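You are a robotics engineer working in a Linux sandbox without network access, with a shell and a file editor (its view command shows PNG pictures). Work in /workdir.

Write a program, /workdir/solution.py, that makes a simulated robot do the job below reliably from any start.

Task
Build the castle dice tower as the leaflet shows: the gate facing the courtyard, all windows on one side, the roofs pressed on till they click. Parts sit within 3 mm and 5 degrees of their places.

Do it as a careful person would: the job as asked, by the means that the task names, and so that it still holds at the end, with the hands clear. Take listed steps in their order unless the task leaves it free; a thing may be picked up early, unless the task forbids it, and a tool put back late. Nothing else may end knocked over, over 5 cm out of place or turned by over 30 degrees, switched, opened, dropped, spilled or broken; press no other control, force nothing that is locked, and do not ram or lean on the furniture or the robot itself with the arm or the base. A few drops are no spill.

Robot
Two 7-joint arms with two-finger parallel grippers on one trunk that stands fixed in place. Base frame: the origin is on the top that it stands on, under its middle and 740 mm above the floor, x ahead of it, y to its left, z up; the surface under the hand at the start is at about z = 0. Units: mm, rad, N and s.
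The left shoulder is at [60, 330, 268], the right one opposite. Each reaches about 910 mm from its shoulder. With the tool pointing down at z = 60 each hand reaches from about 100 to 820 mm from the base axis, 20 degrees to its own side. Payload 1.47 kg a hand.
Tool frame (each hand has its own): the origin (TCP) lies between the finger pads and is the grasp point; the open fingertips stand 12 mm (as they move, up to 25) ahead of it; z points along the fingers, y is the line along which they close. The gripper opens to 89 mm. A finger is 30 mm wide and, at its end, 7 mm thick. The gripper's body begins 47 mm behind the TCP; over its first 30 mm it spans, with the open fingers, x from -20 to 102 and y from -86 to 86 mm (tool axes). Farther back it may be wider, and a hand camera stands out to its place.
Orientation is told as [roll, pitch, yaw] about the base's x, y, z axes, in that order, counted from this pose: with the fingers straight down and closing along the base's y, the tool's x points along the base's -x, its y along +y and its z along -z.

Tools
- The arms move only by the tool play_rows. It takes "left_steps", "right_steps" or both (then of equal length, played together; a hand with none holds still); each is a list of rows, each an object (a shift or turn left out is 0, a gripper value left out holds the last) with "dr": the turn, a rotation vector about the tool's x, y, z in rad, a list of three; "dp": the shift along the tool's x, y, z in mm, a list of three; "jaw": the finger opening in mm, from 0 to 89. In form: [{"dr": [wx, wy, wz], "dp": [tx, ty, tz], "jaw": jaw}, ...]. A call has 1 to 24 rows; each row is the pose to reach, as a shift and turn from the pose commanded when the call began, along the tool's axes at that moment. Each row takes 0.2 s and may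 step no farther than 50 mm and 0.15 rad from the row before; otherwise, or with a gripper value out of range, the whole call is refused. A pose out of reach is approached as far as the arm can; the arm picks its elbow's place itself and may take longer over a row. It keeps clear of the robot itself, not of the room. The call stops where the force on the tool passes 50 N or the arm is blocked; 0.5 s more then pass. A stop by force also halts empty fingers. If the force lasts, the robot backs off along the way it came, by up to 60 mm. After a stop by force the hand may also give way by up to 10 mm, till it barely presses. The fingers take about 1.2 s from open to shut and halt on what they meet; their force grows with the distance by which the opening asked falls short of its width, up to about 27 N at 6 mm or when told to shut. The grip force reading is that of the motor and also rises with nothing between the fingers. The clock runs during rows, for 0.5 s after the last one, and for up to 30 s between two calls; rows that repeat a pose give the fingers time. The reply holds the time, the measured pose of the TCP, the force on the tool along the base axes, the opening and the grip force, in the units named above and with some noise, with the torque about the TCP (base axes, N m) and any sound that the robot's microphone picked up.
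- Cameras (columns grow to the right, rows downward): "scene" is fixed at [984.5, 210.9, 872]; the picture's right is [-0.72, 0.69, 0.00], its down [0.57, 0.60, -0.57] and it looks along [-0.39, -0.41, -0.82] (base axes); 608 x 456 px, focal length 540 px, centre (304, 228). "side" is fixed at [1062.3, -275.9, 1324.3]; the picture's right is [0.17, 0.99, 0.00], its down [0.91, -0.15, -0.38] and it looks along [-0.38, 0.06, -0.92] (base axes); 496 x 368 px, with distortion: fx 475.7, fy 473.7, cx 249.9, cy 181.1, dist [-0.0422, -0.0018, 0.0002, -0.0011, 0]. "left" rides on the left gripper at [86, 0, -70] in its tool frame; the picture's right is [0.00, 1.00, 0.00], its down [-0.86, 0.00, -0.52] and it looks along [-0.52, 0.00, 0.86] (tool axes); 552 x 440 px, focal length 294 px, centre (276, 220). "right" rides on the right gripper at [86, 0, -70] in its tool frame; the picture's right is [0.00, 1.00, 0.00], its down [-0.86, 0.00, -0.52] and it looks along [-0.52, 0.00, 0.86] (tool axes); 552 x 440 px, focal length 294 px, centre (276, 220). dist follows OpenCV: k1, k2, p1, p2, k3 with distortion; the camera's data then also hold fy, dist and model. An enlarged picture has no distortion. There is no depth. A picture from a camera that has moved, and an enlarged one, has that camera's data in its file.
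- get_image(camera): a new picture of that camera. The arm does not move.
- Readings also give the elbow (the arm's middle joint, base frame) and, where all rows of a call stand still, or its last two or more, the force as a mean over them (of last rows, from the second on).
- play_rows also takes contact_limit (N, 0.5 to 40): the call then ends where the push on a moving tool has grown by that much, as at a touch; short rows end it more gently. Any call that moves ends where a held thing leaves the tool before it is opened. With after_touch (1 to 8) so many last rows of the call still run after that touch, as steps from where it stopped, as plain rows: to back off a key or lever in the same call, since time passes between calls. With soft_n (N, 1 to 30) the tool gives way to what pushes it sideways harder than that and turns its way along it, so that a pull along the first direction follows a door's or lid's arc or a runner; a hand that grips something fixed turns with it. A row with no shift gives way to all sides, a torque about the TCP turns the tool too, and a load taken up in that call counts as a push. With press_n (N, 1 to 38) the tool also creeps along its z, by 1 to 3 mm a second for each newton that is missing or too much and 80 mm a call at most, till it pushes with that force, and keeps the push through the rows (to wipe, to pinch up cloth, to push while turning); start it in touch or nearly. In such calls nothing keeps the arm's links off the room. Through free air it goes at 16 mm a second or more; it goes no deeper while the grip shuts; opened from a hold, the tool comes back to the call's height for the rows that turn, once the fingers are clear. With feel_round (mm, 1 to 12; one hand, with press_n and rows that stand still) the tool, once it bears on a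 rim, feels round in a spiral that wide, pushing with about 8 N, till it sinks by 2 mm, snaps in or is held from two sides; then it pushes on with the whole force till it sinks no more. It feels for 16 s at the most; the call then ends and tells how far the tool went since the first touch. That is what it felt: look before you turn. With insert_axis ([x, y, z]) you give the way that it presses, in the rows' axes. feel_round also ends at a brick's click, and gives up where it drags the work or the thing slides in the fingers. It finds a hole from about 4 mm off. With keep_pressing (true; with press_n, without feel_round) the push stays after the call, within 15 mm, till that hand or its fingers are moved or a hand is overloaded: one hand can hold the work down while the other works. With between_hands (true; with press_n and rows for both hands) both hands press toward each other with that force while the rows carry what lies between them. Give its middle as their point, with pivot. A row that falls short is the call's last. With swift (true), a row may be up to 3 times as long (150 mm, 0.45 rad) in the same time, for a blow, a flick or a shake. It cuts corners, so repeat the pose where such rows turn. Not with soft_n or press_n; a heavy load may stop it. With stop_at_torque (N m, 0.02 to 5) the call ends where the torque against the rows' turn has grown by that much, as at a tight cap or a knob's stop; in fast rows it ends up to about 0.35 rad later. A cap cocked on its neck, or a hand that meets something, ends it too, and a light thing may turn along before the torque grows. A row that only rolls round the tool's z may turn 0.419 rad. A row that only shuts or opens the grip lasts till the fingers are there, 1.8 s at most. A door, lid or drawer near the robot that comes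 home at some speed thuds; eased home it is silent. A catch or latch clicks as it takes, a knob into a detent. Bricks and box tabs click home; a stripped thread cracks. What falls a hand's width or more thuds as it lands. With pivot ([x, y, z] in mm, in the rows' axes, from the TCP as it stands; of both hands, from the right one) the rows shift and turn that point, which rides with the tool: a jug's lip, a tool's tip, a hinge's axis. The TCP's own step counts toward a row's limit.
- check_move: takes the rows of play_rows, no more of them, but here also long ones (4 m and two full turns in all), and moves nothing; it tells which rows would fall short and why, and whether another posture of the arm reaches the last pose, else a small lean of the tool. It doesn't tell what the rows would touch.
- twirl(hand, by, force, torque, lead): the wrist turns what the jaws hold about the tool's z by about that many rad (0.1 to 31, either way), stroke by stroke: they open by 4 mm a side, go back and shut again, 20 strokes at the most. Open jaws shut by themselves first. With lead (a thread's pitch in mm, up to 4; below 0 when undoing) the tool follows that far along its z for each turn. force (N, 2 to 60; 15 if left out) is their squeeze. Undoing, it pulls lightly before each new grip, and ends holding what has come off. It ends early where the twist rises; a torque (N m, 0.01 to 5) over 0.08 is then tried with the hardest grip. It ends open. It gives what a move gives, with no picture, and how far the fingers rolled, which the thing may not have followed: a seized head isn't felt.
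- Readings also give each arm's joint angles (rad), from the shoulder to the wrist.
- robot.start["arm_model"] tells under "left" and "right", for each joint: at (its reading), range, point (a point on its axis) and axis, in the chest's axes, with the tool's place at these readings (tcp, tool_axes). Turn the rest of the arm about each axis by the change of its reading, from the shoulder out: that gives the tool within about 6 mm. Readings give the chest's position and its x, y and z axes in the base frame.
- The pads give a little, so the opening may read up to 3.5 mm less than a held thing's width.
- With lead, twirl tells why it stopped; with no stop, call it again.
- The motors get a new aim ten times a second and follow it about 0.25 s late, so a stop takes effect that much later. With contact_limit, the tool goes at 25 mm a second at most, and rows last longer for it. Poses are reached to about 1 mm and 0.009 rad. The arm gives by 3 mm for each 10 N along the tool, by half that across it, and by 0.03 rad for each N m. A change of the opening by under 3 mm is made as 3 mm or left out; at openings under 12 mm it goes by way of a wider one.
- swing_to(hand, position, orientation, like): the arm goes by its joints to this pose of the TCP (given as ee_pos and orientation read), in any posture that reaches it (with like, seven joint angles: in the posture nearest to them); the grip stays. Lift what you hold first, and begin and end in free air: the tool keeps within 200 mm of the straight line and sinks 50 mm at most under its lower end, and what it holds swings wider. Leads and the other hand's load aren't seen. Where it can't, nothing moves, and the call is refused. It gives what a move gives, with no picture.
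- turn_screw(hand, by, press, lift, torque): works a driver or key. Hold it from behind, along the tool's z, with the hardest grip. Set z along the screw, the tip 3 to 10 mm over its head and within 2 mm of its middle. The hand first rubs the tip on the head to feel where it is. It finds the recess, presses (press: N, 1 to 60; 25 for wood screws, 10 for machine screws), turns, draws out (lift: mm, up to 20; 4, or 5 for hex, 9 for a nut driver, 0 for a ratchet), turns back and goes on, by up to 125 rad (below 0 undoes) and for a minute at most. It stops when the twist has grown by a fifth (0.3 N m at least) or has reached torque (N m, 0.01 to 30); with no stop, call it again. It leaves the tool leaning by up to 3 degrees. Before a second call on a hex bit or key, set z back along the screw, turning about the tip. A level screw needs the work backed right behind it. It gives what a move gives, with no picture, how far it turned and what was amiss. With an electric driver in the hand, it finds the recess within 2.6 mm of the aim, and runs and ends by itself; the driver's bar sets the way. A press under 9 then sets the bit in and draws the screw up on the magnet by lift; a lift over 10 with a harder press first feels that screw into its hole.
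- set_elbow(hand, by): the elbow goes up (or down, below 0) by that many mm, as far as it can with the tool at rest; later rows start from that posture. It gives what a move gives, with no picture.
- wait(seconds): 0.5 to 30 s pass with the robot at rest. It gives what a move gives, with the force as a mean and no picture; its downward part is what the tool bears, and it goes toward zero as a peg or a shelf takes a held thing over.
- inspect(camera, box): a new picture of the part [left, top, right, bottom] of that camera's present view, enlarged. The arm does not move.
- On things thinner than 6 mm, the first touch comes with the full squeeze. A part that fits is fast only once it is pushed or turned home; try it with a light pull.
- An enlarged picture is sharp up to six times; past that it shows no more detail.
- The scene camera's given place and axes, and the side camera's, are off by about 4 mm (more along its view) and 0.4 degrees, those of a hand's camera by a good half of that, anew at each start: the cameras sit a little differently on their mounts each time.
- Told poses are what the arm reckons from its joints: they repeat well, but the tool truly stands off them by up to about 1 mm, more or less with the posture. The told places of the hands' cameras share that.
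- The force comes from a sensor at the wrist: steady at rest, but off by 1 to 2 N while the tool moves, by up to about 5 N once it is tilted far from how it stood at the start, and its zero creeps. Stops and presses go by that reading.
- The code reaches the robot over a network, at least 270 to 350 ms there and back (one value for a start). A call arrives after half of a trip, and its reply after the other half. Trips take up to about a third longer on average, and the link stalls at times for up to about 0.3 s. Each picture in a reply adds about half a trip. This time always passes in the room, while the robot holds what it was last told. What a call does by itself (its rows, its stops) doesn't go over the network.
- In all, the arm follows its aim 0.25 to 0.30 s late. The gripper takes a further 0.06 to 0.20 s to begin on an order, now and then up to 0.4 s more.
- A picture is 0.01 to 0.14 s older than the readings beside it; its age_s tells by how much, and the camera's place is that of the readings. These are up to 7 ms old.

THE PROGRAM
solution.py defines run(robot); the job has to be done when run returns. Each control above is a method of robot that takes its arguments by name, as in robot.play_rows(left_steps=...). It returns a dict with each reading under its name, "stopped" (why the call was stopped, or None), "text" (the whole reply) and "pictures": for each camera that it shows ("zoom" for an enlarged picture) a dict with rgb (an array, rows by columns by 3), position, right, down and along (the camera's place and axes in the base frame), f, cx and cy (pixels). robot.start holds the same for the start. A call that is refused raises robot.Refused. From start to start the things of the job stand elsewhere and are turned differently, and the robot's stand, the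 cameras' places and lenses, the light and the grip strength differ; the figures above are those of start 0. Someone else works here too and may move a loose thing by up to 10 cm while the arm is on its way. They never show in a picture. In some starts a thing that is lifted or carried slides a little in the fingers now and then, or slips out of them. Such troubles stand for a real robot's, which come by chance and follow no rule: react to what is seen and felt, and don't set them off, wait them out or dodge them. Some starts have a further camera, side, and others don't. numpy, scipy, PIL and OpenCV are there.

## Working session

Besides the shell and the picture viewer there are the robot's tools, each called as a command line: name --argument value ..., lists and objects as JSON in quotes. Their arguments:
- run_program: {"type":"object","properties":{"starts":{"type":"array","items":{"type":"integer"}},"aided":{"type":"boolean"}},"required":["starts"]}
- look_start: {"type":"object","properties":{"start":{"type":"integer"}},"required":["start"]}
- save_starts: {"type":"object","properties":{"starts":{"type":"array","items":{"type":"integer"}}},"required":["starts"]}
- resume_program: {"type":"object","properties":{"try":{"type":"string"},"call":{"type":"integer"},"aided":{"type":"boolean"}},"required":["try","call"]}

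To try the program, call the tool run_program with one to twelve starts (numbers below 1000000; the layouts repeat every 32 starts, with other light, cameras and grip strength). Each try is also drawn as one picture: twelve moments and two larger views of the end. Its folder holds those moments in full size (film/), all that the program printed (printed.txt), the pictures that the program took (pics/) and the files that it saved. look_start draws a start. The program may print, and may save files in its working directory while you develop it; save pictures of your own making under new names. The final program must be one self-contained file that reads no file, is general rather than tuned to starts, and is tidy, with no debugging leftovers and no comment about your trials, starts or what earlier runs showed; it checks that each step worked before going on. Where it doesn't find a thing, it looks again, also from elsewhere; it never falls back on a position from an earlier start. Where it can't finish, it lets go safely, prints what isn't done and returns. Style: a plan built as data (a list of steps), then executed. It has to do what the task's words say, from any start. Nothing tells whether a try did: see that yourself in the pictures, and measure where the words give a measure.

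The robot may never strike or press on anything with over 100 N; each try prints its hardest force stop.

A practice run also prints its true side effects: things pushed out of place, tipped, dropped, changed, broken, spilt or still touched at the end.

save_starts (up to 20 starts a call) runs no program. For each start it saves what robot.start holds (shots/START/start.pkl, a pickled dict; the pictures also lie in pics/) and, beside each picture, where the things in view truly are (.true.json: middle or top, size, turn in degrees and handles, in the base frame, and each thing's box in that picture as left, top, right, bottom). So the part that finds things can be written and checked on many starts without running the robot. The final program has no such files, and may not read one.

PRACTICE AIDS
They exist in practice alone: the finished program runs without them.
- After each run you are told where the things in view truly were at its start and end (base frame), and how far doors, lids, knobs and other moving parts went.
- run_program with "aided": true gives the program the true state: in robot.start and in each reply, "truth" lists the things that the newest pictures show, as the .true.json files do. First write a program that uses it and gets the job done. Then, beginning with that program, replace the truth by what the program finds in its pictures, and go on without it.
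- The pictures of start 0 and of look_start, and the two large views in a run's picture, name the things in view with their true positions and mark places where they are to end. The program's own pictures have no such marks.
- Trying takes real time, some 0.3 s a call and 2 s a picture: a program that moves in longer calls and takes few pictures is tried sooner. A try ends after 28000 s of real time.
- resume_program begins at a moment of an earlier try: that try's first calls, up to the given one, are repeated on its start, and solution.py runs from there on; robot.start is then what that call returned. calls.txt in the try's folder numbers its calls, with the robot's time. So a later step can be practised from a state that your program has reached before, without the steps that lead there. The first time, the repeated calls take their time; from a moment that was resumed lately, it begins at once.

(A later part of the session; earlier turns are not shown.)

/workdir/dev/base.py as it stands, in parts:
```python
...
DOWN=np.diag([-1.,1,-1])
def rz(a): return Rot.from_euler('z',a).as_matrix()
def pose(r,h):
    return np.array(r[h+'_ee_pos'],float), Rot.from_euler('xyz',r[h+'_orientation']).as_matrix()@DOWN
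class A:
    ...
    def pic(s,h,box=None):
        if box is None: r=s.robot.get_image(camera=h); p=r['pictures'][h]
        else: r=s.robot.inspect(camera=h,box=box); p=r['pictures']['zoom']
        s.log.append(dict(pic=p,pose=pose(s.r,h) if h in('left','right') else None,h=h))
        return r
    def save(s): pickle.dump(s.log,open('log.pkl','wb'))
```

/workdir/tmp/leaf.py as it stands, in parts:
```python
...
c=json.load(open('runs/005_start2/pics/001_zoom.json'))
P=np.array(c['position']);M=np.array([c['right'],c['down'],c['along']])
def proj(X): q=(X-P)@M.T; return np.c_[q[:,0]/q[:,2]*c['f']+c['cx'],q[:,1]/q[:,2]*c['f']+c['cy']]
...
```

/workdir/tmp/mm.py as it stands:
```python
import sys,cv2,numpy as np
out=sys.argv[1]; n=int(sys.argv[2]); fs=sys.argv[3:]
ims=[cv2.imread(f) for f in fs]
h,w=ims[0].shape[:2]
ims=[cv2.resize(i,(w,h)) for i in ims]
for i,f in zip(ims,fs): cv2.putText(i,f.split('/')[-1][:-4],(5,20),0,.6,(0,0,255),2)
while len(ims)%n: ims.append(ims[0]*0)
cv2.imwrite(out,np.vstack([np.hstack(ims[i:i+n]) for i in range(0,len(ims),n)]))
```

View /workdir/tmp/a.png

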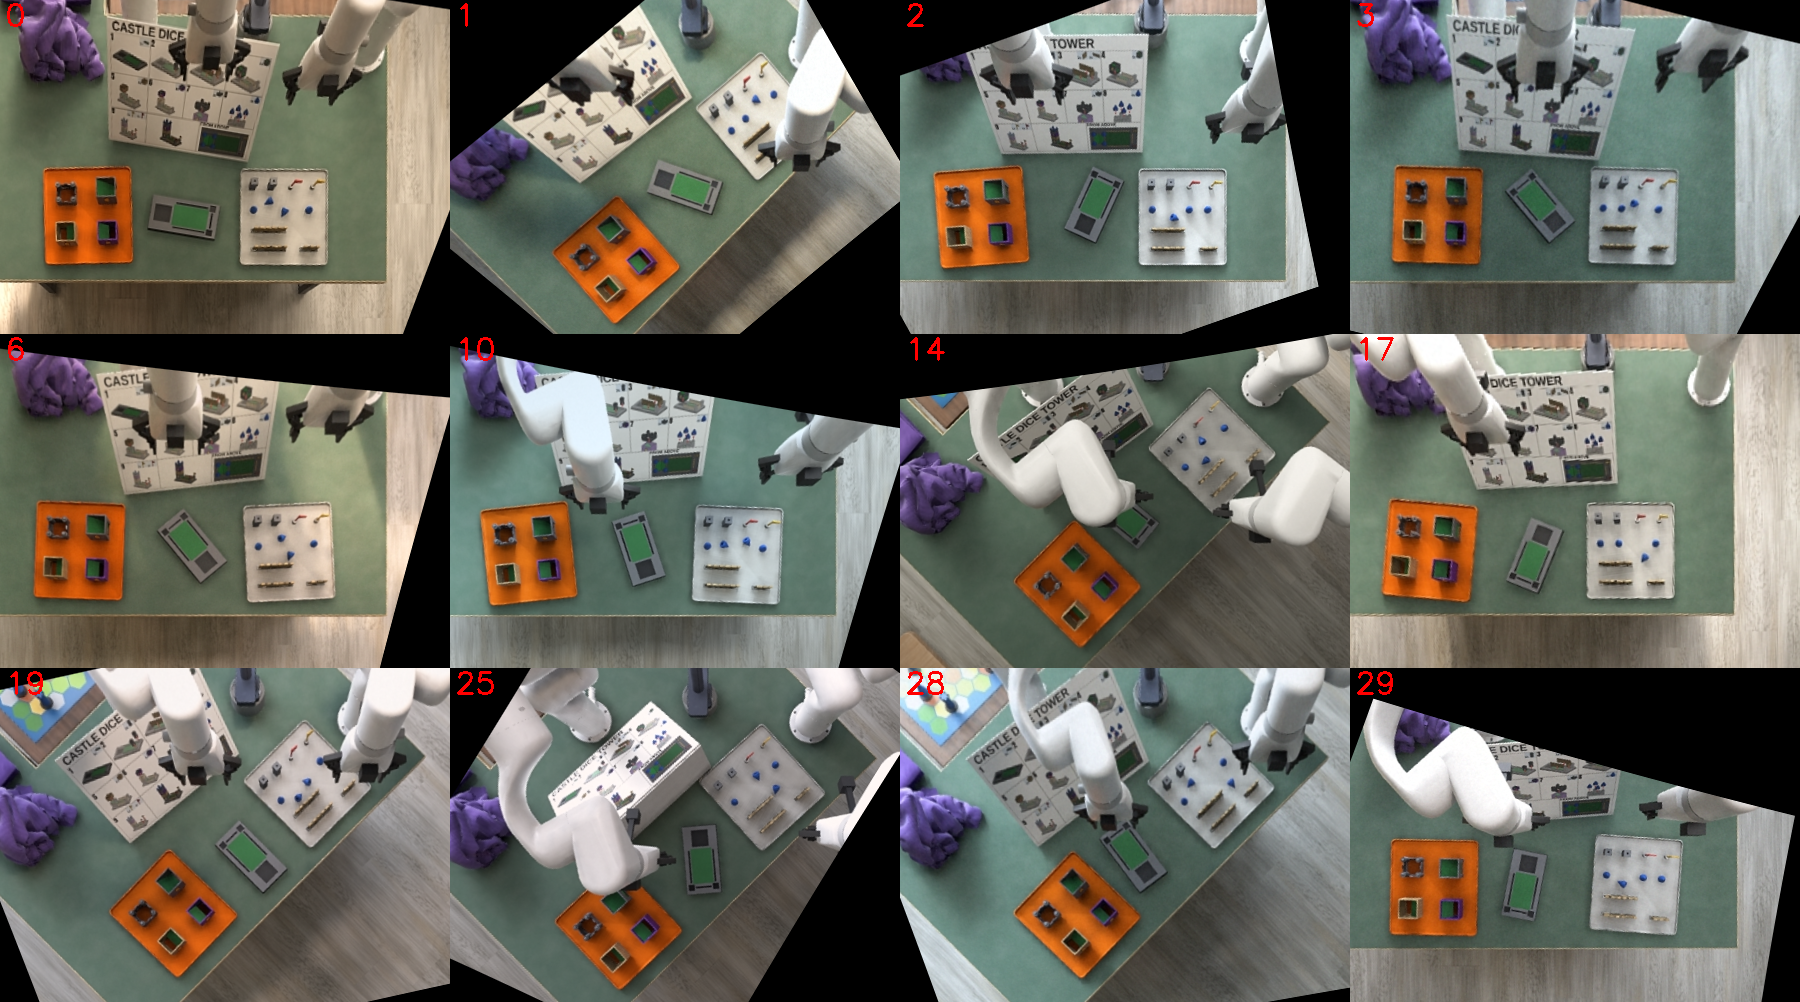

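```bash
cd /workdir; cat > dev/ortho.py <<'E'
import numpy as np,cv2
def proj(c,X):
    q=(X-c['position'])@np.array([c['right'],c['down'],c['along']]).T
    return np.stack([q[...,0]/q[...,2]*c['f']+c['cx'],q[...,1]/q[...,2]*c['f']+c['cy']],-1)
def ortho(cs,o,ux,uy,xr,yr,s):
    X,Y=np.meshgrid(np.arange(xr[0],xr[1],1/s),np.arange(yr[1],yr[0],-1/s))
    W=np.array(o)+X[...,None]*ux+Y[...,None]*uy
    out=np.zeros(X.shape+(3,),np.uint8)
    for c in cs:
        uv=proj(c,W).astype('f4'); h,w=c['rgb'].shape[:2]
        im=cv2.remap(c['rgb'],uv[...,0]-.5,uv[...,1]-.5,cv2.INTER_CUBIC)
        m=(uv[...,0]>2)&(uv[...,0]<w-2)&(uv[...,1]>2)&(uv[...,1]<h-2)
        out[m]=im[m]
    return out
def grid(im,xr,yr,s,st=10):
    im=im[...,::-1].copy()
    for x in range(int(np.ceil(xr[0]/st))*st,int(xr[1]),st):
        u=int(round((x-xr[0])*s)); cv2.line(im,(u,0),(u,12),(0,255,255)); cv2.putText(im,str(x),(u+2,24),0,.4,(0,255,255))
    for y in range(int(np.ceil(yr[0]/st))*st,int(yr[1]),st):
        v=int(round((yr[1]-y)*s)); cv2.line(im,(0,v),(12,v),(0,255,255)); cv2.putText(im,str(y),(14,v+4),0,.4,(0,255,255))
    return im
E
cat > tmp/c1.py <<'E'
import sys;sys.path.insert(0,'dev')
from ortho import *
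import pickle
L=pickle.load(open('runs/006_start0/log.pkl','rb'))
for l in L[1:6]: print({k:(v if k!='rgb' else v.shape) for k,v in l['pic'].items()})
a=np.radians(81);ux=np.array([np.cos(a),np.sin(a),0]);uy=np.array([-ux[1],ux[0],0])
xr=(-110,110);yr=(-60,60)
im=ortho([l['pic'] for l in L[1:4]],[556,-203,14],ux,uy,xr,yr,8)
im=(255*(im/255.)**.7).astype('u1')
cv2.imwrite('tmp/a.png',grid(im,xr,yr,8))
E
python3 tmp/c1.py
```

```text
{'position': array([ 556. , -203.7,  205.2]), 'right': array([-0.003 ,  1.    ,  0.0013]), 'down': array([1.   , 0.003, 0.004]), 'along': array([ 0.004 ,  0.0013, -1.    ]), 'f': 294.1, 'cx': 276.0, 'cy': 220.0, 'age_s': 0.023, 'rgb': (440, 552, 3)}
{'position': array([ 556. , -203.7,  205.2]), 'right': array([-0.0031,  1.    ,  0.0013]), 'down': array([1.   , 0.003, 0.004]), 'along': array([ 0.004 ,  0.0013, -1.    ]), 'f': 588.2, 'cx': 488.0, 'cy': 220.0, 'age_s': 0.026, 'rgb': (440, 552, 3)}
{'position': array([ 556. , -203.7,  205.2]), 'right': array([-0.003 ,  1.    ,  0.0013]), 'down': array([1.    , 0.003 , 0.0041]), 'along': array([ 0.004 ,  0.0014, -1.    ]), 'f': 588.2, 'cx': 64.0, 'cy': 220.0, 'age_s': 0.039, 'rgb': (440, 552, 3)}
{'position': array([ 556. , -203.7,  205.2]), 'right': array([-0.003 ,  1.    ,  0.0013]), 'down': array([1.   , 0.003, 0.004]), 'along': array([ 0.004 ,  0.0014, -1.    ]), 'f': 647.0, 'cx': 276.0, 'cy': 440.0, 'age_s': 0.033, 'rgb': (440, 552, 3)}
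{'position': array([ 556.1, -203.7,  205.2]), 'right': array([-0.003 ,  1.    ,  0.0013]), 'down': array([1.    , 0.003 , 0.0041]), 'along': array([ 0.0041,  0.0013, -1.    ]), 'f': 647.0, 'cx': 276.0, 'cy': -0.0, 'age_s': 0.023, 'rgb': (440, 552, 3)}
```

View /workdir/tmp/a.png

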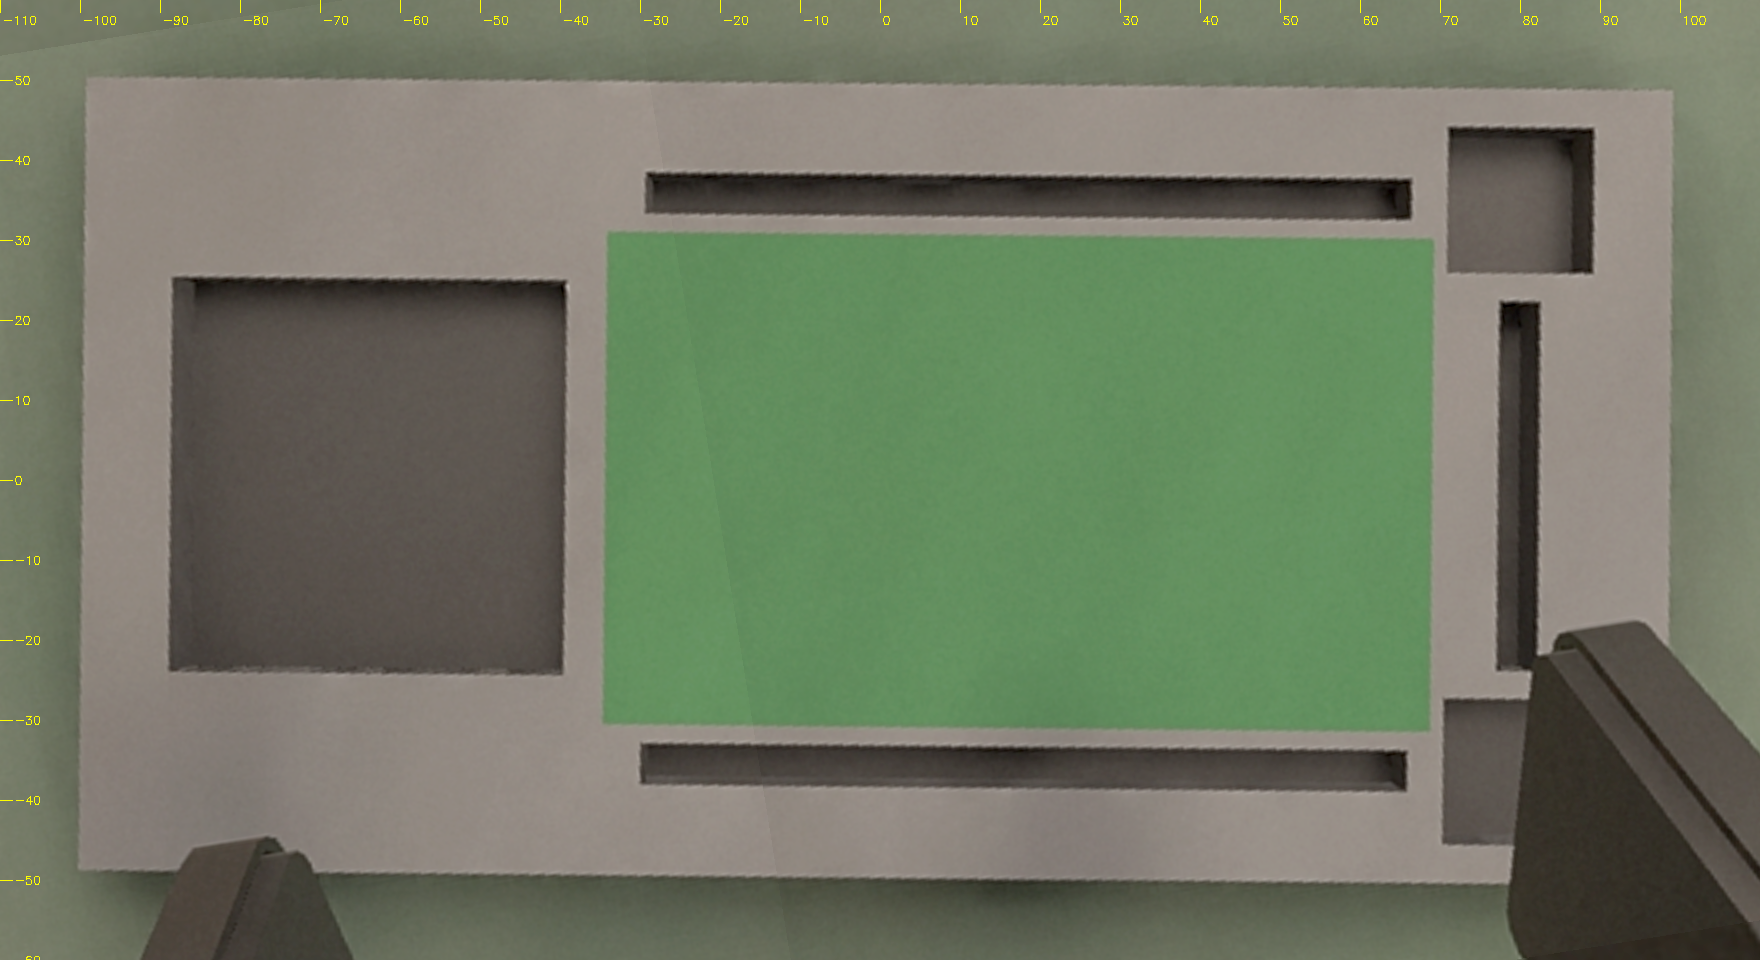

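```bash
cd /workdir; cat > tmp/k0.py <<'E'
import pickle,numpy as np
from scipy.spatial.transform import Rotation as Rot
np.set_printoptions(precision=3,suppress=True)
for s in (0,19):
  d=pickle.load(open(f'shots/{s}/start.pkl','rb'))
  print({k:list(v.keys()) for k,v in d['pictures'].items()} if s==0 else '')
  for h in('left','right'):
    m=d['arm_model'][h]
    R=np.eye(3);t=np.zeros(3)
    for i in range(7):
        a=np.array(m['axis'][i]);p=np.array(m['point'][i])
        print(h,i,R@p+t,R@a)
        r=Rot.from_rotvec(a/np.linalg.norm(a)*(0-m['at'][i])).as_matrix()
        t=R@(p-r@p)+t;R=R@r
    print(R@m['tcp']+t,(R@np.array(m['tool_axes']).T).T.ravel())
for s in range(32):
  d=pickle.load(open(f'shots/{s}/start.pkl','rb'))
  print(s,[k for k,v in d['pictures'].items() if 'dist' in v],np.round(d['left_joint angles'],1),np.round(d['right_joint angles'],1),d['left_orientation'][2],d['right_orientation'][2])
E
python3 tmp/k0.py
```

```text
{'scene': ['position', 'right', 'down', 'along', 'f', 'cx', 'cy', 'age_s', 'rgb'], 'right': ['position', 'right', 'down', 'along', 'f', 'cx', 'cy', 'age_s', 'rgb'], 'left': ['position', 'right', 'down', 'along', 'f', 'cx', 'cy', 'age_s', 'rgb'], 'side': ['position', 'right', 'down', 'along', 'f', 'cx', 'cy', 'fy', 'dist', 'model', 'age_s', 'rgb']}
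left 0 [ 60. 330.   0.] [ 0.  0. -1.]
left 1 [ 60. 330.   0.] [-0.  1.  0.]
left 2 [ 60.008 329.934 293.072] [-0. -0. -1.]
left 3 [112.524 330.057 293.037] [-0.  1. -0.]
left 4 [ 35.07  330.004 635.509] [-0.  0. -1.]
left 5 [ 35.07  330.004 635.509] [-0.  1.  0.]
left 6 [-40.957 329.979 732.47 ] [ 0. -0. -1.]
[-40.978 329.94  882.27 ] [-1.  0. -0. -0. -1.  0. -0.  0.  1.]
right 0 [  60. -330.    0.] [0. 0. 1.]
right 1 [  60. -330.    0.] [0. 1. 0.]
right 2 [  60.034 -329.996  293.012] [-0.  0.  1.]
right 3 [ 112.546 -330.008  292.994] [0. 1. 0.]
right 4 [  35.091 -329.965  635.488] [ 0. -0.  1.]
right 5 [  35.091 -329.965  635.488] [ 0.  1. -0.]
right 6 [ -40.829 -329.98   732.437] [-0. -0.  1.]
[ -40.844 -330.027  882.237] [-1.  0. -0. -0. -1. -0. -0. -0.  1.]

left 0 [ 60. 330.   0.] [ 0.  0. -1.]
left 1 [ 60. 330.   0.] [0. 1. 0.]
left 2 [ 60.011 329.945 292.992] [-0.  0. -1.]
left 3 [112.529 330.025 293.027] [0. 1. 0.]
left 4 [ 35.043 329.987 635.557] [-0.  0. -1.]
left 5 [ 35.043 329.987 635.557] [-0.  1.  0.]
left 6 [-40.947 329.984 732.585] [ 0.  0. -1.]
[-40.991 329.963 882.385] [-1. -0. -0.  0. -1. -0. -0. -0.  1.]
right 0 [  60. -330.    0.] [0. 0. 1.]
right 1 [  60. -330.    0.] [0. 1. 0.]
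right 2 [  60.024 -329.963  293.079] [0. 0. 1.]
right 3 [ 112.47  -329.988  293.015] [-0.  1. -0.]
right 4 [  34.896 -330.018  635.517] [ 0. -0.  1.]
right 5 [  34.896 -330.018  635.517] [-0.  1.  0.]
right 6 [ -41.161 -330.08   732.529] [-0. -0.  1.]
[ -41.192 -330.088  882.329] [-1. -0. -0.  0. -1. -0. -0. -0.  1.]
0 ['side'] [ 0.7 -0.2 -0.   2.1 -0.   1.3 -2.5] [ 1.1 -0.6 -0.4  2.2 -0.2  1.5 -2.4] 0.0 -0.002
1 ['side'] [ 1.6 -0.7 -1.1  2.2 -0.6  1.3 -2.4] [ 1.  -0.4 -0.3  2.1 -0.1  1.4 -2.4] 0.002 0.0
2 ['side'] [ 0.7 -0.3 -0.3  2.2 -0.1  1.2 -2.7] [ 1.3 -0.8 -0.7  2.2 -0.5  1.6 -2.4] -0.002 -0.002
3 ['side'] [ 0.8 -0.3 -0.2  2.1 -0.   1.3 -2.5] [ 1.4 -0.6 -0.8  2.1 -0.4  1.5 -2.4] 0.0 -0.002
4 ['side'] [ 0.9 -0.2 -0.4  2.1 -0.1  1.2 -2.6] [ 1.3 -0.8 -0.7  2.2 -0.5  1.6 -2.4] 0.0 -0.002
5 ['side'] [ 1.1 -0.4 -0.4  2.1 -0.1  1.4 -2.4] [-1.1  0.6  1.5  1.7 -0.7  1.4 -2.6] 0.0 0.002
6 ['side'] [ 0.8 -0.3 -0.2  2.1 -0.   1.3 -2.5] [ 1.4 -0.6 -0.8  2.2 -0.4  1.4 -2.4] 0.0 -0.002
7 ['side'] [ 0.8 -0.2 -0.1  2.1 -0.   1.3 -2.5] [ 1.3 -0.7 -0.7  2.2 -0.5  1.5 -2.4] 0.0 -0.002
8 ['side'] [ 0.7 -0.2 -0.2  2.2 -0.1  1.2 -2.7] [ 1.4 -0.6 -0.9  2.3 -0.4  1.3 -2.4] -0.002 0.002
9 ['side'] [ 0.7 -0.2 -0.2  2.2 -0.1  1.2 -2.7] [ 1.4 -0.4 -1.2  2.1 -0.4  1.3 -2.8] -0.002 -0.002
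10 ['side'] [ 0.7 -0.2 -0.2  2.1 -0.   1.2 -2.6] [ 1.4 -0.4 -1.1  2.1 -0.4  1.2 -2.7] 0.0 -0.002
11 ['side'] [ 0.7 -0.2 -0.2  2.2 -0.   1.1 -2.7] [ 1.3 -0.4 -1.1  2.  -0.4  1.3 -2.8] -0.002 -0.001
12 ['side'] [ 1.1 -0.4 -0.4  2.1 -0.1  1.4 -2.4] [ 1.7 -0.7 -1.1  2.1 -0.6  1.4 -2.3] 0.0 -0.005
13 ['side'] [ 0.7 -0.2 -0.2  2.1 -0.1  1.3 -2.7] [ 1.3 -0.6 -0.8  2.1 -0.4  1.5 -2.4] -0.002 -0.002
14 ['side'] [ 1.3 -0.5 -0.8  2.3 -0.4  1.2 -2.5] [ 0.9 -0.3 -0.2  2.1 -0.1  1.3 -2.5] 0.0 0.002
15 ['side'] [ 0.7 -0.2 -0.   2.  -0.   1.4 -2.5] [ 1.4 -0.5 -0.9  2.2 -0.4  1.3 -2.4] -0.002 -0.004
16 ['side'] [ 0.9 -0.3 -0.2  2.  -0.1  1.4 -2.5] [ 1.3 -0.8 -0.7  2.1 -0.5  1.6 -2.4] -0.002 -0.002
17 ['side'] [-0.6 -0.3 -0.   2.1 -0.   1.3  2.5] [ 1.4 -0.6 -0.8  2.1 -0.4  1.5 -2.4] 0.0 -0.003
18 ['side'] [ 0.7 -0.2 -0.   2.  -0.   1.4 -2.5] [ 1.3 -0.7 -0.7  2.2 -0.5  1.5 -2.4] -0.002 0.0
19 ['side'] [ 0.8 -0.6 -0.4  2.2 -0.2  1.5 -2.7] [ 0.7 -0.2 -0.1  2.  -0.   1.4 -2.5] -0.002 0.0
20 ['side'] [ 0.7 -0.2 -0.2  2.2 -0.1  1.2 -2.7] [ 1.3 -0.7 -0.8  2.2 -0.5  1.5 -2.4] -0.002 -0.002
21 ['side'] [ 0.7 -0.2 -0.2  2.1 -0.1  1.3 -2.7] [ 1.3 -0.7 -0.7  2.2 -0.4  1.5 -2.4] 0.0 -0.003
22 ['side'] [ 0.8 -0.3 -0.1  2.1 -0.   1.3 -2.5] [ 1.4 -0.6 -0.8  2.2 -0.4  1.4 -2.4] 0.0 0.0
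23 ['side'] [ 1.  -0.3 -0.4  2.1 -0.1  1.3 -2.4] [ 1.3 -0.8 -0.7  2.3 -0.5  1.5 -2.4] -0.003 0.0
24 ['side'] [ 0.5 -0.1  0.   2.1  0.   1.1 -2.6] [ 1.4 -0.5 -0.9  2.2 -0.4  1.3 -2.4] 0.0 -0.002
25 ['side'] [ 1.1 -0.8 -0.7  2.2 -0.5  1.6 -2.6] [ 0.6 -0.1 -0.1  2.1 -0.   1.2 -2.6] 0.0 0.002
26 ['side'] [ 0.7 -0.2 -0.   2.  -0.   1.4 -2.5] [ 1.4 -0.6 -0.8  2.2 -0.5  1.4 -2.4] -0.001 -0.002
27 ['side'] [ 0.7 -0.3 -0.3  2.2 -0.1  1.3 -2.7] [ 1.4 -0.5 -0.8  2.1 -0.4  1.4 -2.4] 0.0 -0.002
28 ['side'] [ 0.8 -0.6 -0.5  2.2 -0.3  1.5 -2.7] [ 0.5 -0.   0.1  2.   0.   1.1 -2.6] -0.002 0.0
29 ['side'] [ 0.8 -0.3 -0.1  2.  -0.   1.4 -2.5] [ 1.3 -0.7 -0.8  2.2 -0.5  1.5 -2.4] 0.0 0.0
30 ['side'] [ 0.5 -0.1  0.   2.   0.   1.2 -2.6] [ 1.7 -0.7 -1.   2.  -0.6  1.6 -2.4] 0.0 0.0
31 ['side'] [ 0.7 -0.2 -0.   2.1 -0.   1.3 -2.5] [ 1.3 -0.7 -0.8  2.3 -0.5  1.4 -2.4] 0.0 0.0
```

```bash
cd /workdir; cat > dev/kin.py <<'E'
class Chain:
    def __init__(self, model, chest):
        self.limits = np.array(model['range'], float)
        R, t, points, axes = np.eye(3), np.array(chest, float), [], []
        for p, a, q in zip(np.array(model['point']), np.array(model['axis']), model['at']):
            a = a / np.linalg.norm(a)
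            points.append(R @ p + t); axes.append(R @ a)
            r = Rot.from_rotvec(-a * q).as_matrix()
            R, t = R @ r, R @ (p - r @ p) + t
        self.points, self.axes = np.array(points), np.array(axes)
        self.tcp = R @ model['tcp'] + t
        self.tool = Rot.from_matrix(R @ np.array(model['tool_axes']).T).as_matrix()
        self.K = np.array([np.cross(np.eye(3), a) for a in self.axes])
    def links(self, Q):
        Q = np.atleast_2d(Q)
        R, t, Rs, ts = np.eye(3), np.zeros(3), [], []
        for i in range(7):
            q = Q[:, i, None, None]
            r = np.eye(3) + np.sin(q) * self.K[i] + (1 - np.cos(q)) * (self.K[i] @ self.K[i])
            t = (R @ (self.points[i] - r @ self.points[i])[..., None])[..., 0] + t
            R = R @ r
            Rs.append(R); ts.append(t)
        return np.stack(Rs, 1), np.stack(ts, 1)
    def fk(self, Q):
        R, t = self.links(Q)
        return R[:, 6] @ self.tcp + t[:, 6], R[:, 6] @ self.tool
    def ik(self, P, RR, j3=0.0):
        P = np.atleast_2d(P); RR = np.reshape(RR, (-1, 3, 3))
        d = P - 247 * RR[:, :, 2] - self.points[0]
        Q = np.tile([0, .4, j3, 1.7, 0, 1.04, 0.], (len(P), 1))
        Q[:, 0] = np.arctan2(d[:, 1], d[:, 0]) * self.axes[0, 2]
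        rel = self.fk(Q)[1].transpose(0, 2, 1) @ RR
        Q[:, 6] = np.arctan2(rel[:, 1, 0] - rel[:, 0, 1], rel[:, 0, 0] + rel[:, 1, 1]) * self.axes[6, 2]
        free = [0, 1, 3, 4, 5, 6]
        for _ in range(25):
            R, t = self.links(Q)
            p = R[:, 6] @ self.tcp + t[:, 6]
            e = np.c_[P - p, 200 * Rot.from_matrix(RR @ (R[:, 6] @ self.tool).transpose(0, 2, 1)).as_rotvec()]
            a = np.einsum('nkij,kj->nki', R, self.axes)
            o = np.einsum('nkij,kj->nki', R, self.points) + t
            J = np.concatenate([np.cross(a, p[:, None] - o), 200 * a], 2)[:, free]
            dq = np.linalg.solve(J @ J.transpose(0, 2, 1) + 25 * np.eye(6), J @ e[..., None])[..., 0]
            Q[:, free] += dq / np.maximum(1, np.abs(dq).max(1, keepdims=True) / .4)
        Q[:, 6] = (Q[:, 6] + np.pi) % (2 * np.pi) - np.pi
        return Q, np.linalg.norm(e, axis=1) < .5
E
cat >> dev/base.py <<'E'
    def swing(s,h,p,R,j3=0.):
        ch=Chain(s.robot.start['arm_model'][h],s.robot.start['chest position'])
        Q,ok=ch.ik(np.array(p,float),R,j3)
        s.r=s.robot.swing_to(hand=h,position=list(map(float,p)),orientation=list(Rot.from_matrix(R@DOWN).as_euler('xyz')),like=list(Q[0]))
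        p1,R1=pose(s.r,h)
        print('swing',h,np.round(p,1),ok,np.round(Q[0],2),'err',np.round(p1-p,2),np.round(Rot.from_matrix(R1@R.T).as_rotvec(),4),s.r['stopped'],s.r['t'],s.r[h+'_joint angles'])
    def view(s,h,C,yaw,tilt,d):
        R=rz(np.radians(yaw))@Rot.from_euler('y',np.radians(tilt)).as_matrix()@DOWN
        al=R@np.array([-.517,0,.856]); cam=np.array(C)-al*d
        s.swing(h,cam-R@np.array([86,0,-70.]),R)
    def zoom(s,h,X,half):
        p,R=pose(s.r,h) if h in('left','right') else (None,None)
        if p is None:
            c=s.robot.start['pictures'][h]; q=np.array([c['right'],c['down'],c['along']])@(np.array(X)-c['position']); f,cx,cy=c['f'],c['cx'],c['cy']
        else:
            q=np.array([[0,1,0],[-.856,0,-.517],[-.517,0,.856]])@(R.T@(np.array(X)-p)-[86,0,-70]); f,cx,cy=294.1,276,220
        u,v,w=f*q[0]/q[2]+cx,f*q[1]/q[2]+cy,f*half/q[2]
        s.pic(h,[int(max(0,u-w)),int(max(0,v-w)),int(min(2*cx,u+w)),int(min(2*cy,v+w))])
        s.log[-1]['q']={k:s.r[k+'_joint angles'] for k in('left','right')}
        s.log[-1]['X']=X
E
cat dev/base.py dev/kin.py > solution.py; cat >> solution.py <<'E'
import time
def run(robot):
    a=A(robot)
    ry=lambda d:Rot.from_euler('y',np.radians(d)).as_matrix()
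    a.swing('right',[520,-400,300],rz(-1.5)@DOWN)
    print(a.r['text'])
    P=np.array([540,-200,120.]); R=rz(-2.5)@DOWN
    a.swing('right',P,R)
    def show(tag):
        p,R1=pose(a.r,'right'); print(tag,a.r['t'],np.round(R.T@(p-P),2),np.round(Rot.from_matrix(R.T@R1).as_rotvec()*1000,1),a.r['right_wrist_force'],a.r['right_moment'])
    for i in range(4): a.r=robot.wait(seconds=.5); show('wait')
    c=np.zeros(6)
    for k,st in [(0,.3),(1,.3),(2,.3),(5,.002),(3,.002)]:
        for sg in [1]*4+[-1]*8+[1]*4:
            d=np.zeros(6); d[k]=sg*st; c+=d
            a.r=robot.play_rows(right_steps=[dict(dp=list(d[:3]),dr=list(d[3:]))]); show(f'k{k} {c[k]:.3f}')
    # gripper pictures
    for yaw,jaw in [(np.arctan2(-565,600),89),(np.arctan2(-565,600),21),(np.arctan2(-565,600)-np.pi/2,21)]:
        a.swing('right',[560,-250,200],rz(yaw-np.pi)@DOWN if yaw>-1 else rz(yaw)@DOWN)
        a.r=robot.play_rows(right_steps=[dict(jaw=jaw)]*2)
        a.zoom('scene',[560,-250,215],70); a.zoom('scene',[560,-250,320],170); a.pic('right')
    a.r=robot.play_rows(right_steps=[dict(jaw=89)]*2)
    for X,half in [([491,-446,34],50),([620,-557,28],50),([610,-437,28],50),([500,-566,24],50)]:
        for yaw,tilt in [(-176,-15),(-86,0)]:
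            a.view('right',X,yaw,tilt,230); a.zoom('right',X,half)
    a.save()
E
```

```text
(no output)
```

run_program --starts '[2]' --aided true

```text
start 2: the program crashed; ended at 124 s after 107 calls; force stops 0; side effects: none; picture: runs/007_start2/film.png
truly, at the start (base frame, mm): castle courtyard middle [519.0, -167.0, 7.0], turned 155.0 degrees; grey gatehouse middle [491.0, -446.0, 34.0], turned 94.0 degrees; beige storey middle [620.0, -557.0, 28.0], turned 94.0 degrees; purple storey middle [610.0, -437.0, 28.0], turned 94.0 degrees; battlement crown middle [500.0, -566.0, 24.0], turned 94.0 degrees; long rampart middle [650.0, 50.0, 21.0], turned 90.0 degrees; long rampart middle [595.0, 50.0, 21.0], turned 90.0 degrees; short rampart middle [650.0, 170.0, 21.0], turned 180.0 degrees; corner pillar middle [465.0, 0.0, 26.0], turned 90.0 degrees; red pennant middle [465.0, 125.0, 30.0], turned 90.0 degrees; corner pillar middle [465.0, 55.0, 26.0], turned 90.0 degrees; yellow pennant middle [465.0, 190.0, 30.0], turned 90.0 degrees; blue turret roof middle [533.0, 5.0, 17.0], turned 90.0 degrees; blue turret roof middle [559.0, 73.0, 11.0], turned 76.0 degrees; blue turret roof middle [533.0, 115.0, 17.0], turned 90.0 degrees; blue turret roof middle [533.0, 170.0, 17.0], turned 90.0 degrees
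truly, at the end (base frame, mm): castle courtyard middle [519.0, -167.0, 7.0], turned 155.0 degrees; grey gatehouse middle [491.0, -446.0, 34.0], turned 94.0 degrees; beige storey middle [620.0, -557.0, 28.0], turned 94.0 degrees; purple storey middle [610.0, -437.0, 28.0], turned 94.0 degrees; battlement crown middle [500.0, -566.0, 24.0], turned 94.0 degrees; long rampart middle [650.0, 50.0, 21.0], turned 90.0 degrees; long rampart middle [595.0, 50.0, 21.0], turned 90.0 degrees; short rampart middle [650.0, 170.0, 21.0], turned 180.0 degrees; corner pillar middle [465.0, 0.0, 26.0], turned 90.0 degrees; red pennant middle [465.0, 125.0, 30.0], turned 90.0 degrees; corner pillar middle [465.0, 55.0, 26.0], turned 90.0 degrees; yellow pennant middle [465.0, 190.0, 30.0], turned 90.0 degrees; blue turret roof middle [533.0, 5.0, 17.0], turned 90.0 degrees; blue turret roof middle [559.0, 73.0, 11.0], turned 76.0 degrees; blue turret roof middle [533.0, 115.0, 17.0], turned 90.0 degrees; blue turret roof middle [533.0, 170.0, 17.0], turned 90.0 degrees
[-3.  4.  1.] [-0.4, 0.2, 0.0] [-0.02, -0.06, 0.0]
k3 -0.008 94.7 [-0.28  0.04 -0.2 ] [-3.  4.  1.] [-0.2, 0.0, 0.2] [0.0, -0.04, 0.0]
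k3 -0.006 95.9 [-0.28  0.04 -0.2 ] [-3.  4.  1.] [-0.3, 0.1, 0.0] [-0.02, -0.04, 0.0]
k3 -0.004 97.0 [-0.28  0.04 -0.2 ] [-3.  4.  1.] [-0.4, 0.0, 0.0] [0.01, -0.06, 0.0]
k3 -0.002 98.1 [-0.28  0.04 -0.2 ] [-3.  4.  1.] [-0.4, 0.1, 0.0] [-0.01, -0.06, 0.01]
k3 0.000 99.2 [-0.28  0.04 -0.2 ] [-3.  4.  1.] [-0.5, 0.0, 0.0] [0.0, -0.09, 0.0]
swing right [ 560 -250  200] [ True] [ 0.16  0.15  0.    1.94 -0.    1.05  0.91] err [ 0.4 -0.5 -0.2] [0.0049 0.0009 0.0008] None 101.8 [0.192, 0.147, -0.038, 1.946, 0.012, 1.049, 0.902]
swing right [ 560 -250  200] [ True] [ 0.16  0.15  0.    1.94 -0.    1.05  0.91] err [ 0.4 -0.4 -0.5] [0.0049 0.0009 0.0028] None 105.8 [0.192, 0.148, -0.038, 1.944, 0.012, 1.049, 0.901]
swing right [ 560 -250  200] [ True] [ 0.16  0.15  0.    1.95 -0.    1.05 -0.66] err [ 0.1  0.3 -0.3] [-0.0022  0.0021  0.0012] None 112.4 [0.096, 0.15, 0.066, 1.943, -0.014, 1.052, -0.646]
swing right [ 555.5 -441.5  148. ] [ True] [-0.19  0.4   0.    1.72 -0.07  1.28 -0.23] err [ 0.13 -0.41 -0.34] [ 0.0048  0.0005 -0.0035] None 119.1 [-0.185, 0.403, -0.01, 1.714, -0.059, 1.279, -0.239]
swing right [ 488.7 -413.2  160.9] [ True] [-0.19 -0.02  0.    2.27 -0.    0.89 -1.83] err [ 0.1   0.17 -0.38] [ 0.     0.    -0.002] None 122.5 [-0.215, -0.024, 0.023, 2.274, 0.0, 0.892, -1.831]
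Traceback (most recent call last):
  File "solution.py", line 115, in run
    a.view('right',X,yaw,tilt,230); a.zoom('right',X,half)
    ~~~~~~^^^^^^^^^^^^^^^^^^^^^^^^
  File "solution.py", line 35, in view
    s.swing(h,cam-R@np.array([86,0,-70.]),R)
    ~~~~~~~^^^^^^^^^^^^^^^^^^^^^^^^^^^^^^^^^
  File "solution.py", line 29, in swing
    s.r=s.robot.swing_to(hand=h,position=list(map(float,p)),orientation=list(Rot.from_matrix(R@DOWN).as_euler('xyz')),like=list(Q[0]))
        ~~~~~~~~~~~~~~~~^^^^^^^^^^^^^^^^^^^^^^^^^^^^^^^^^^^^^^^^^^^^^^^^^^^^^^^^^^^^^^^^^^^^^^^^^^^^^^^^^^^^^^^^^^^^^^^^^^^^^^^^^^^^^^
Refused: it found no way there; nothing moved
```

```bash
cd /workdir; sed -n '1p;11,105p' runs/007_start2/printed.txt | cut -c1-170 | awk 'NR<15 || NR%1==0' | sed 's/  */ /g' | cut -c1-130 | head -85; ls runs/007_start2/pics/*png | wc -l; cd runs/007_start2/pics; python3 ../../../tmp/mm.py ../../../tmp/a.png 3 $(ls *.png | grep -v ^000 | head -9)
```

```text
swing right [ 520 -400 300] [ True] [-0.15 -0.05 0. 1.89 -0. 1.3 -1.79] err [ 0.4 -0.1 -0.1] [ 0.0005 0.0071 -0.003 ] None 2.6 [-0
right_ee_pos: [520.4, -400.1, 299.9]
right_orientation: [-0.007, 0.001, -1.503]
right_wrist_force: [-0.1, -0.3, -0.4]
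right_moment: [0.05, -0.02, 0.01]
right_opening: 88.8
right_gripper_force: 0.1
right_joint angles: [-0.127, -0.04, -0.023, 1.88, -0.002, 1.309, -1.789]
right_elbow: [99.9, -336.1, 563.0]
chest position: [-0.1, -0.1, 268.0]
chest axes: [[1.0, 0.0, 0.0], [0.0, 1.0, 0.0], [0.0, 0.0, 1.0]]
swing right [ 540. -200. 120.] [ True] [ 0.26 0.23 0. 2.09 -0. 0.83 -0.38] err [-0.4 -0.1 -0.7] [-0.002 -0.004 -0.003] None 5.2 [0
wait 6.6 [-0.42 0.06 0.5 ] [-4. 4. 1.] [0.2, 0.0, -0.4] [0.0, 0.03, 0.0]
wait 7.9 [-0.42 0.06 0.5 ] [-4. 4. 1.] [0.1, 0.2, -0.4] [-0.02, 0.01, 0.0]
wait 9.2 [-0.42 0.06 0.5 ] [-4. 4. 1.] [0.2, 0.1, -0.4] [-0.01, 0.02, 0.0]
wait 10.6 [-0.42 0.06 0.5 ] [-4. 4. 1.] [0.1, 0.0, -0.4] [0.01, 0.01, 0.0]
k0 0.300 11.7 [-0.42 0.06 0.5 ] [-4. 4. 1.] [0.2, 0.1, -0.3] [-0.01, 0.03, 0.0]
k0 0.600 12.8 [ 0.82 -0.26 0.5 ] [-4. 4. 1.] [-0.1, -0.1, -0.1] [0.01, -0.01, 0.0]
k0 0.900 13.9 [ 0.7 -0.1 0.5] [-4. 4. 1.] [-0.1, 0.0, 0.0] [0.01, -0.01, 0.0]
k0 1.200 15.1 [ 0.7 -0.1 0.5] [-4. 4. 1.] [-0.1, -0.1, -0.2] [0.02, -0.01, 0.0]
k0 0.900 16.1 [ 0.76 -0.18 0.5 ] [-4. 4. 1.] [-0.3, -0.1, 0.0] [0.02, -0.04, 0.0]
k0 0.600 17.2 [ 0.76 -0.18 0.5 ] [-4. 4. 1.] [0.0, -0.1, 0.0] [0.02, -0.01, 0.0]
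k0 0.300 18.3 [ 0.76 -0.18 0.5 ] [-4. 4. 1.] [0.0, 0.0, -0.1] [0.0, 0.0, 0.0]
k0 -0.000 19.4 [-0.34 0.12 0.5 ] [-4. 4. 1.] [0.1, -0.3, -0.3] [0.05, 0.01, 0.0]
k0 -0.300 20.7 [-0.28 0.04 0.5 ] [-4. 4. 1.] [0.1, -0.2, -0.2] [0.04, 0.01, 0.0]
k0 -0.600 21.8 [-0.28 0.04 0.4 ] [-4. 4. 1.] [0.1, -0.3, -0.2] [0.05, 0.01, 0.0]
k0 -0.900 22.9 [-1.24 -0.18 -0.3 ] [-4. 4. 1.] [0.1, -0.3, 0.1] [0.05, 0.01, 0.0]
k0 -1.200 24.0 [-1.44 -0.08 -0.2 ] [-4. 4. 1.] [-0.2, -0.2, -0.3] [0.04, -0.02, 0.0]
k0 -0.900 25.1 [-1.44 -0.08 -0.2 ] [-4. 4. 1.] [-0.1, -0.3, 0.0] [0.05, -0.02, 0.0]
k0 -0.600 26.2 [-0.54 -0.28 -0.2 ] [-4. 4. 1.] [-0.1, 0.1, -0.4] [-0.01, -0.02, 0.0]
k0 -0.300 27.4 [-0.12 0.16 -0.5 ] [-4. 4. 1.] [-0.2, 0.1, -0.2] [-0.01, -0.02, 0.0]
k0 -0.000 28.5 [-0.12 0.16 -0.5 ] [-4. 4. 1.] [-0.1, -0.1, -0.1] [0.02, -0.01, 0.0]
k1 0.300 29.6 [-0.12 0.16 -0.5 ] [-4. 4. 1.] [-0.2, 0.2, 0.0] [-0.03, -0.03, 0.0]
k1 0.600 30.7 [-0.12 0.16 -0.5 ] [-4. 4. 1.] [-0.1, 0.0, -0.3] [-0.01, -0.01, 0.0]
k1 0.900 31.8 [-0.12 1.16 -0.2 ] [-4. 4. 1.] [0.1, 0.3, -0.1] [-0.04, 0.0, -0.01]
k1 1.200 32.9 [-0.08 0.94 -0.2 ] [-4. 4. 1.] [0.1, 0.3, -0.1] [-0.04, 0.0, 0.0]
k1 0.900 34.0 [-0.14 1.02 -0.2 ] [-4. 4. 1.] [0.0, 0.1, -0.1] [-0.02, -0.01, -0.01]
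k1 0.600 35.1 [-0.14 1.02 -0.2 ] [-4. 4. 1.] [0.0, 0.3, 0.0] [-0.04, 0.01, -0.01]
k1 0.300 36.2 [-0.32 -0.24 -0.3 ] [-4. 4. 1.] [0.0, 0.3, -0.2] [-0.03, -0.01, 0.0]
k1 -0.000 37.3 [-0.38 -0.16 -0.4 ] [-4. 4. 1.] [0.0, 0.1, -0.2] [-0.02, -0.01, 0.0]
k1 -0.300 38.4 [-0.38 -0.16 -0.4 ] [-4. 4. 1.] [-0.1, 0.1, -0.2] [-0.02, -0.01, -0.01]
k1 -0.600 39.5 [-0.38 -0.16 -0.3 ] [-4. 4. 1.] [-0.1, 0.1, -0.3] [-0.01, -0.02, -0.01]
k1 -0.900 40.5 [-0.6 -1.2 -0.2] [-4. 4. 1.] [-0.2, -0.1, -0.3] [0.01, -0.03, -0.01]
k1 -1.200 41.6 [-0.58 -1.06 -0.2 ] [-4. 4. 1.] [0.0, 0.0, -0.3] [0.01, 0.0, 0.0]
k1 -0.900 42.7 [-0.58 -1.06 -0.2 ] [-4. 4. 1.] [-0.1, 0.0, -0.3] [0.01, -0.02, 0.0]
k1 -0.600 43.8 [-0.58 -1.06 -0.2 ] [-4. 4. 1.] [0.0, 0.0, -0.3] [0.01, 0.0, -0.01]
k1 -0.300 45.0 [-0.34 0.12 0. ] [-4. 4. 1.] [-0.3, 0.0, -0.5] [-0.01, -0.04, -0.01]
k1 -0.000 46.1 [-0.3 -0.1 0. ] [-4. 4. 1.] [-0.5, 0.1, -0.4] [-0.01, -0.08, 0.0]
k2 0.300 47.2 [-0.3 -0.1 0.1] [-4. 4. 1.] [-0.3, 0.1, -0.4] [-0.02, -0.05, 0.0]
k2 0.600 48.3 [-0.38 -0.16 0.8 ] [-4. 4. 1.] [-0.1, 0.1, 0.2] [-0.02, -0.01, 0.0]
k2 0.900 49.4 [-0.22 -0.04 0.6 ] [-4. 4. 1.] [0.1, 0.0, 0.0] [0.01, 0.01, 0.0]
k2 1.200 50.5 [-0.22 -0.04 0.6 ] [-4. 4. 1.] [0.0, -0.1, 0.1] [0.02, -0.01, -0.01]
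k2 0.900 51.6 [-0.22 -0.04 0.6 ] [-4. 4. 1.] [0.0, 0.1, 0.2] [-0.01, 0.0, -0.01]
k2 0.600 52.7 [-0.22 -0.04 0.6 ] [-4. 4. 1.] [0.0, 0.0, 0.1] [0.0, 0.0, -0.01]
k2 0.300 53.8 [-0.22 -0.04 0.6 ] [-4. 4. 1.] [0.1, 0.0, 0.0] [0.0, 0.02, -0.01]
k2 -0.000 54.9 [-0.56 0.08 -0.5 ] [-4. 4. 1.] [0.1, -0.1, 0.1] [0.01, 0.02, -0.01]
k2 -0.300 56.0 [-0.48 0.14 -0.4 ] [-4. 4. 1.] [0.1, 0.0, -0.1] [0.0, 0.0, 0.0]
k2 -0.600 57.1 [-0.48 0.14 -0.4 ] [-4. 4. 1.] [0.0, 0.1, -0.1] [-0.01, 0.01, 0.0]
k2 -0.900 58.2 [-0.22 -0.04 -1.2 ] [-4. 4. 1.] [-0.3, 0.1, -0.4] [-0.01, -0.05, 0.0]
k2 -1.200 59.2 [-0.22 -0.04 -1.2 ] [-4. 4. 1.] [-0.3, 0.0, -0.4] [0.0, -0.05, 0.0]
k2 -0.900 60.4 [-0.22 -0.04 -1.2 ] [-4. 4. 1.] [-0.4, 0.1, -0.5] [-0.02, -0.07, 0.0]
k2 -0.600 61.5 [-0.34 0.12 -0.2 ] [-4. 4. 1.] [-0.3, 0.0, -0.1] [0.0, -0.05, 0.01]
k2 -0.300 62.6 [-0.2 0.1 -0.5] [-4. 4. 1.] [-0.5, -0.1, -0.2] [0.03, -0.08, 0.0]
k2 -0.000 63.7 [-0.2 0.1 -0.4] [-4. 4. 1.] [-0.4, 0.1, -0.1] [-0.01, -0.06, 0.0]
k5 0.002 64.8 [-0.2 0.1 -0.4] [-4. 4. 1.] [-0.4, 0.0, -0.1] [0.01, -0.06, 0.0]
k5 0.004 65.9 [-0.2 0.1 -0.4] [-4. 4. 1.] [-0.3, -0.1, 0.0] [0.02, -0.05, 0.0]
k5 0.006 67.0 [-0.2 0.1 -0.4] [-4. 4. 1.] [-0.3, 0.0, 0.0] [0.0, -0.05, 0.0]
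k5 0.008 68.1 [-0.2 0.1 -0.4] [-4. 4. 9.] [-0.5, 0.1, -0.1] [-0.01, -0.09, -0.01]
k5 0.006 69.3 [-0.2 0.1 -0.4] [-4. 4. 9.] [-0.4, -0.1, -0.2] [0.01, -0.08, -0.01]
k5 0.004 70.4 [-0.2 0.1 -0.3] [-3. 3. 1.] [-0.2, 0.1, -0.1] [-0.02, -0.05, -0.01]
k5 0.002 71.5 [-0.28 0.04 -0.3 ] [-3. 3. 1.] [-0.3, 0.2, -0.1] [-0.03, -0.06, 0.0]
k5 0.000 72.6 [-0.28 0.04 -0.3 ] [-3. 3. 1.] [-0.4, 0.3, -0.2] [-0.04, -0.06, -0.01]
k5 -0.002 73.8 [-0.28 0.04 -0.3 ] [-3. 3. 1.] [-0.4, 0.3, -0.1] [-0.04, -0.06, 0.0]
k5 -0.004 74.9 [-0.28 0.04 -0.3 ] [-3. 3. 1.] [-0.3, 0.2, -0.3] [-0.03, -0.06, -0.01]
k5 -0.006 76.0 [-0.28 0.04 -0.3 ] [-3. 3. -8.] [-0.1, 0.1, -0.2] [-0.01, -0.03, -0.01]
k5 -0.008 77.0 [-0.28 0.04 -0.3 ] [-3. 3. -8.] [-0.1, 0.0, -0.3] [0.0, -0.03, 0.0]
k5 -0.006 78.1 [-0.28 0.04 -0.3 ] [-3. 3. -8.] [-0.3, 0.1, -0.3] [-0.01, -0.06, 0.0]
k5 -0.004 79.2 [-0.28 0.04 -0.3 ] [-3. 3. -8.] [-0.1, 0.0, -0.3] [0.01, -0.02, 0.0]
k5 -0.002 80.4 [-0.34 0.12 -0.3 ] [-3. 3. -8.] [-0.3, 0.0, -0.2] [0.0, -0.05, 0.0]
k5 0.000 81.5 [-0.34 0.12 -0.2 ] [-4. 4. 1.] [-0.2, 0.2, -0.1] [-0.03, -0.04, 0.0]
k3 0.002 82.6 [-0.34 0.12 -0.2 ] [-4. 4. 1.] [-0.4, 0.0, -0.1] [0.01, -0.07, 0.0]
k3 0.004 83.7 [-0.26 0.18 -0.3 ] [5. 2. 1.] [-0.1, 0.0, -0.2] [0.0, -0.02, -0.01]
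k3 0.006 84.8 [-0.26 0.18 -0.2 ] [5. 2. 1.] [-0.1, 0.1, 0.0] [-0.01, -0.01, 0.0]
k3 0.008 85.9 [-0.26 0.18 -0.2 ] [5. 2. 1.] [-0.2, -0.1, 0.0] [0.02, -0.03, 0.0]
k3 0.006 87.0 [-0.26 0.18 -0.2 ] [5. 2. 1.] [0.0, 0.1, -0.1] [-0.01, -0.01, 0.0]
15
```

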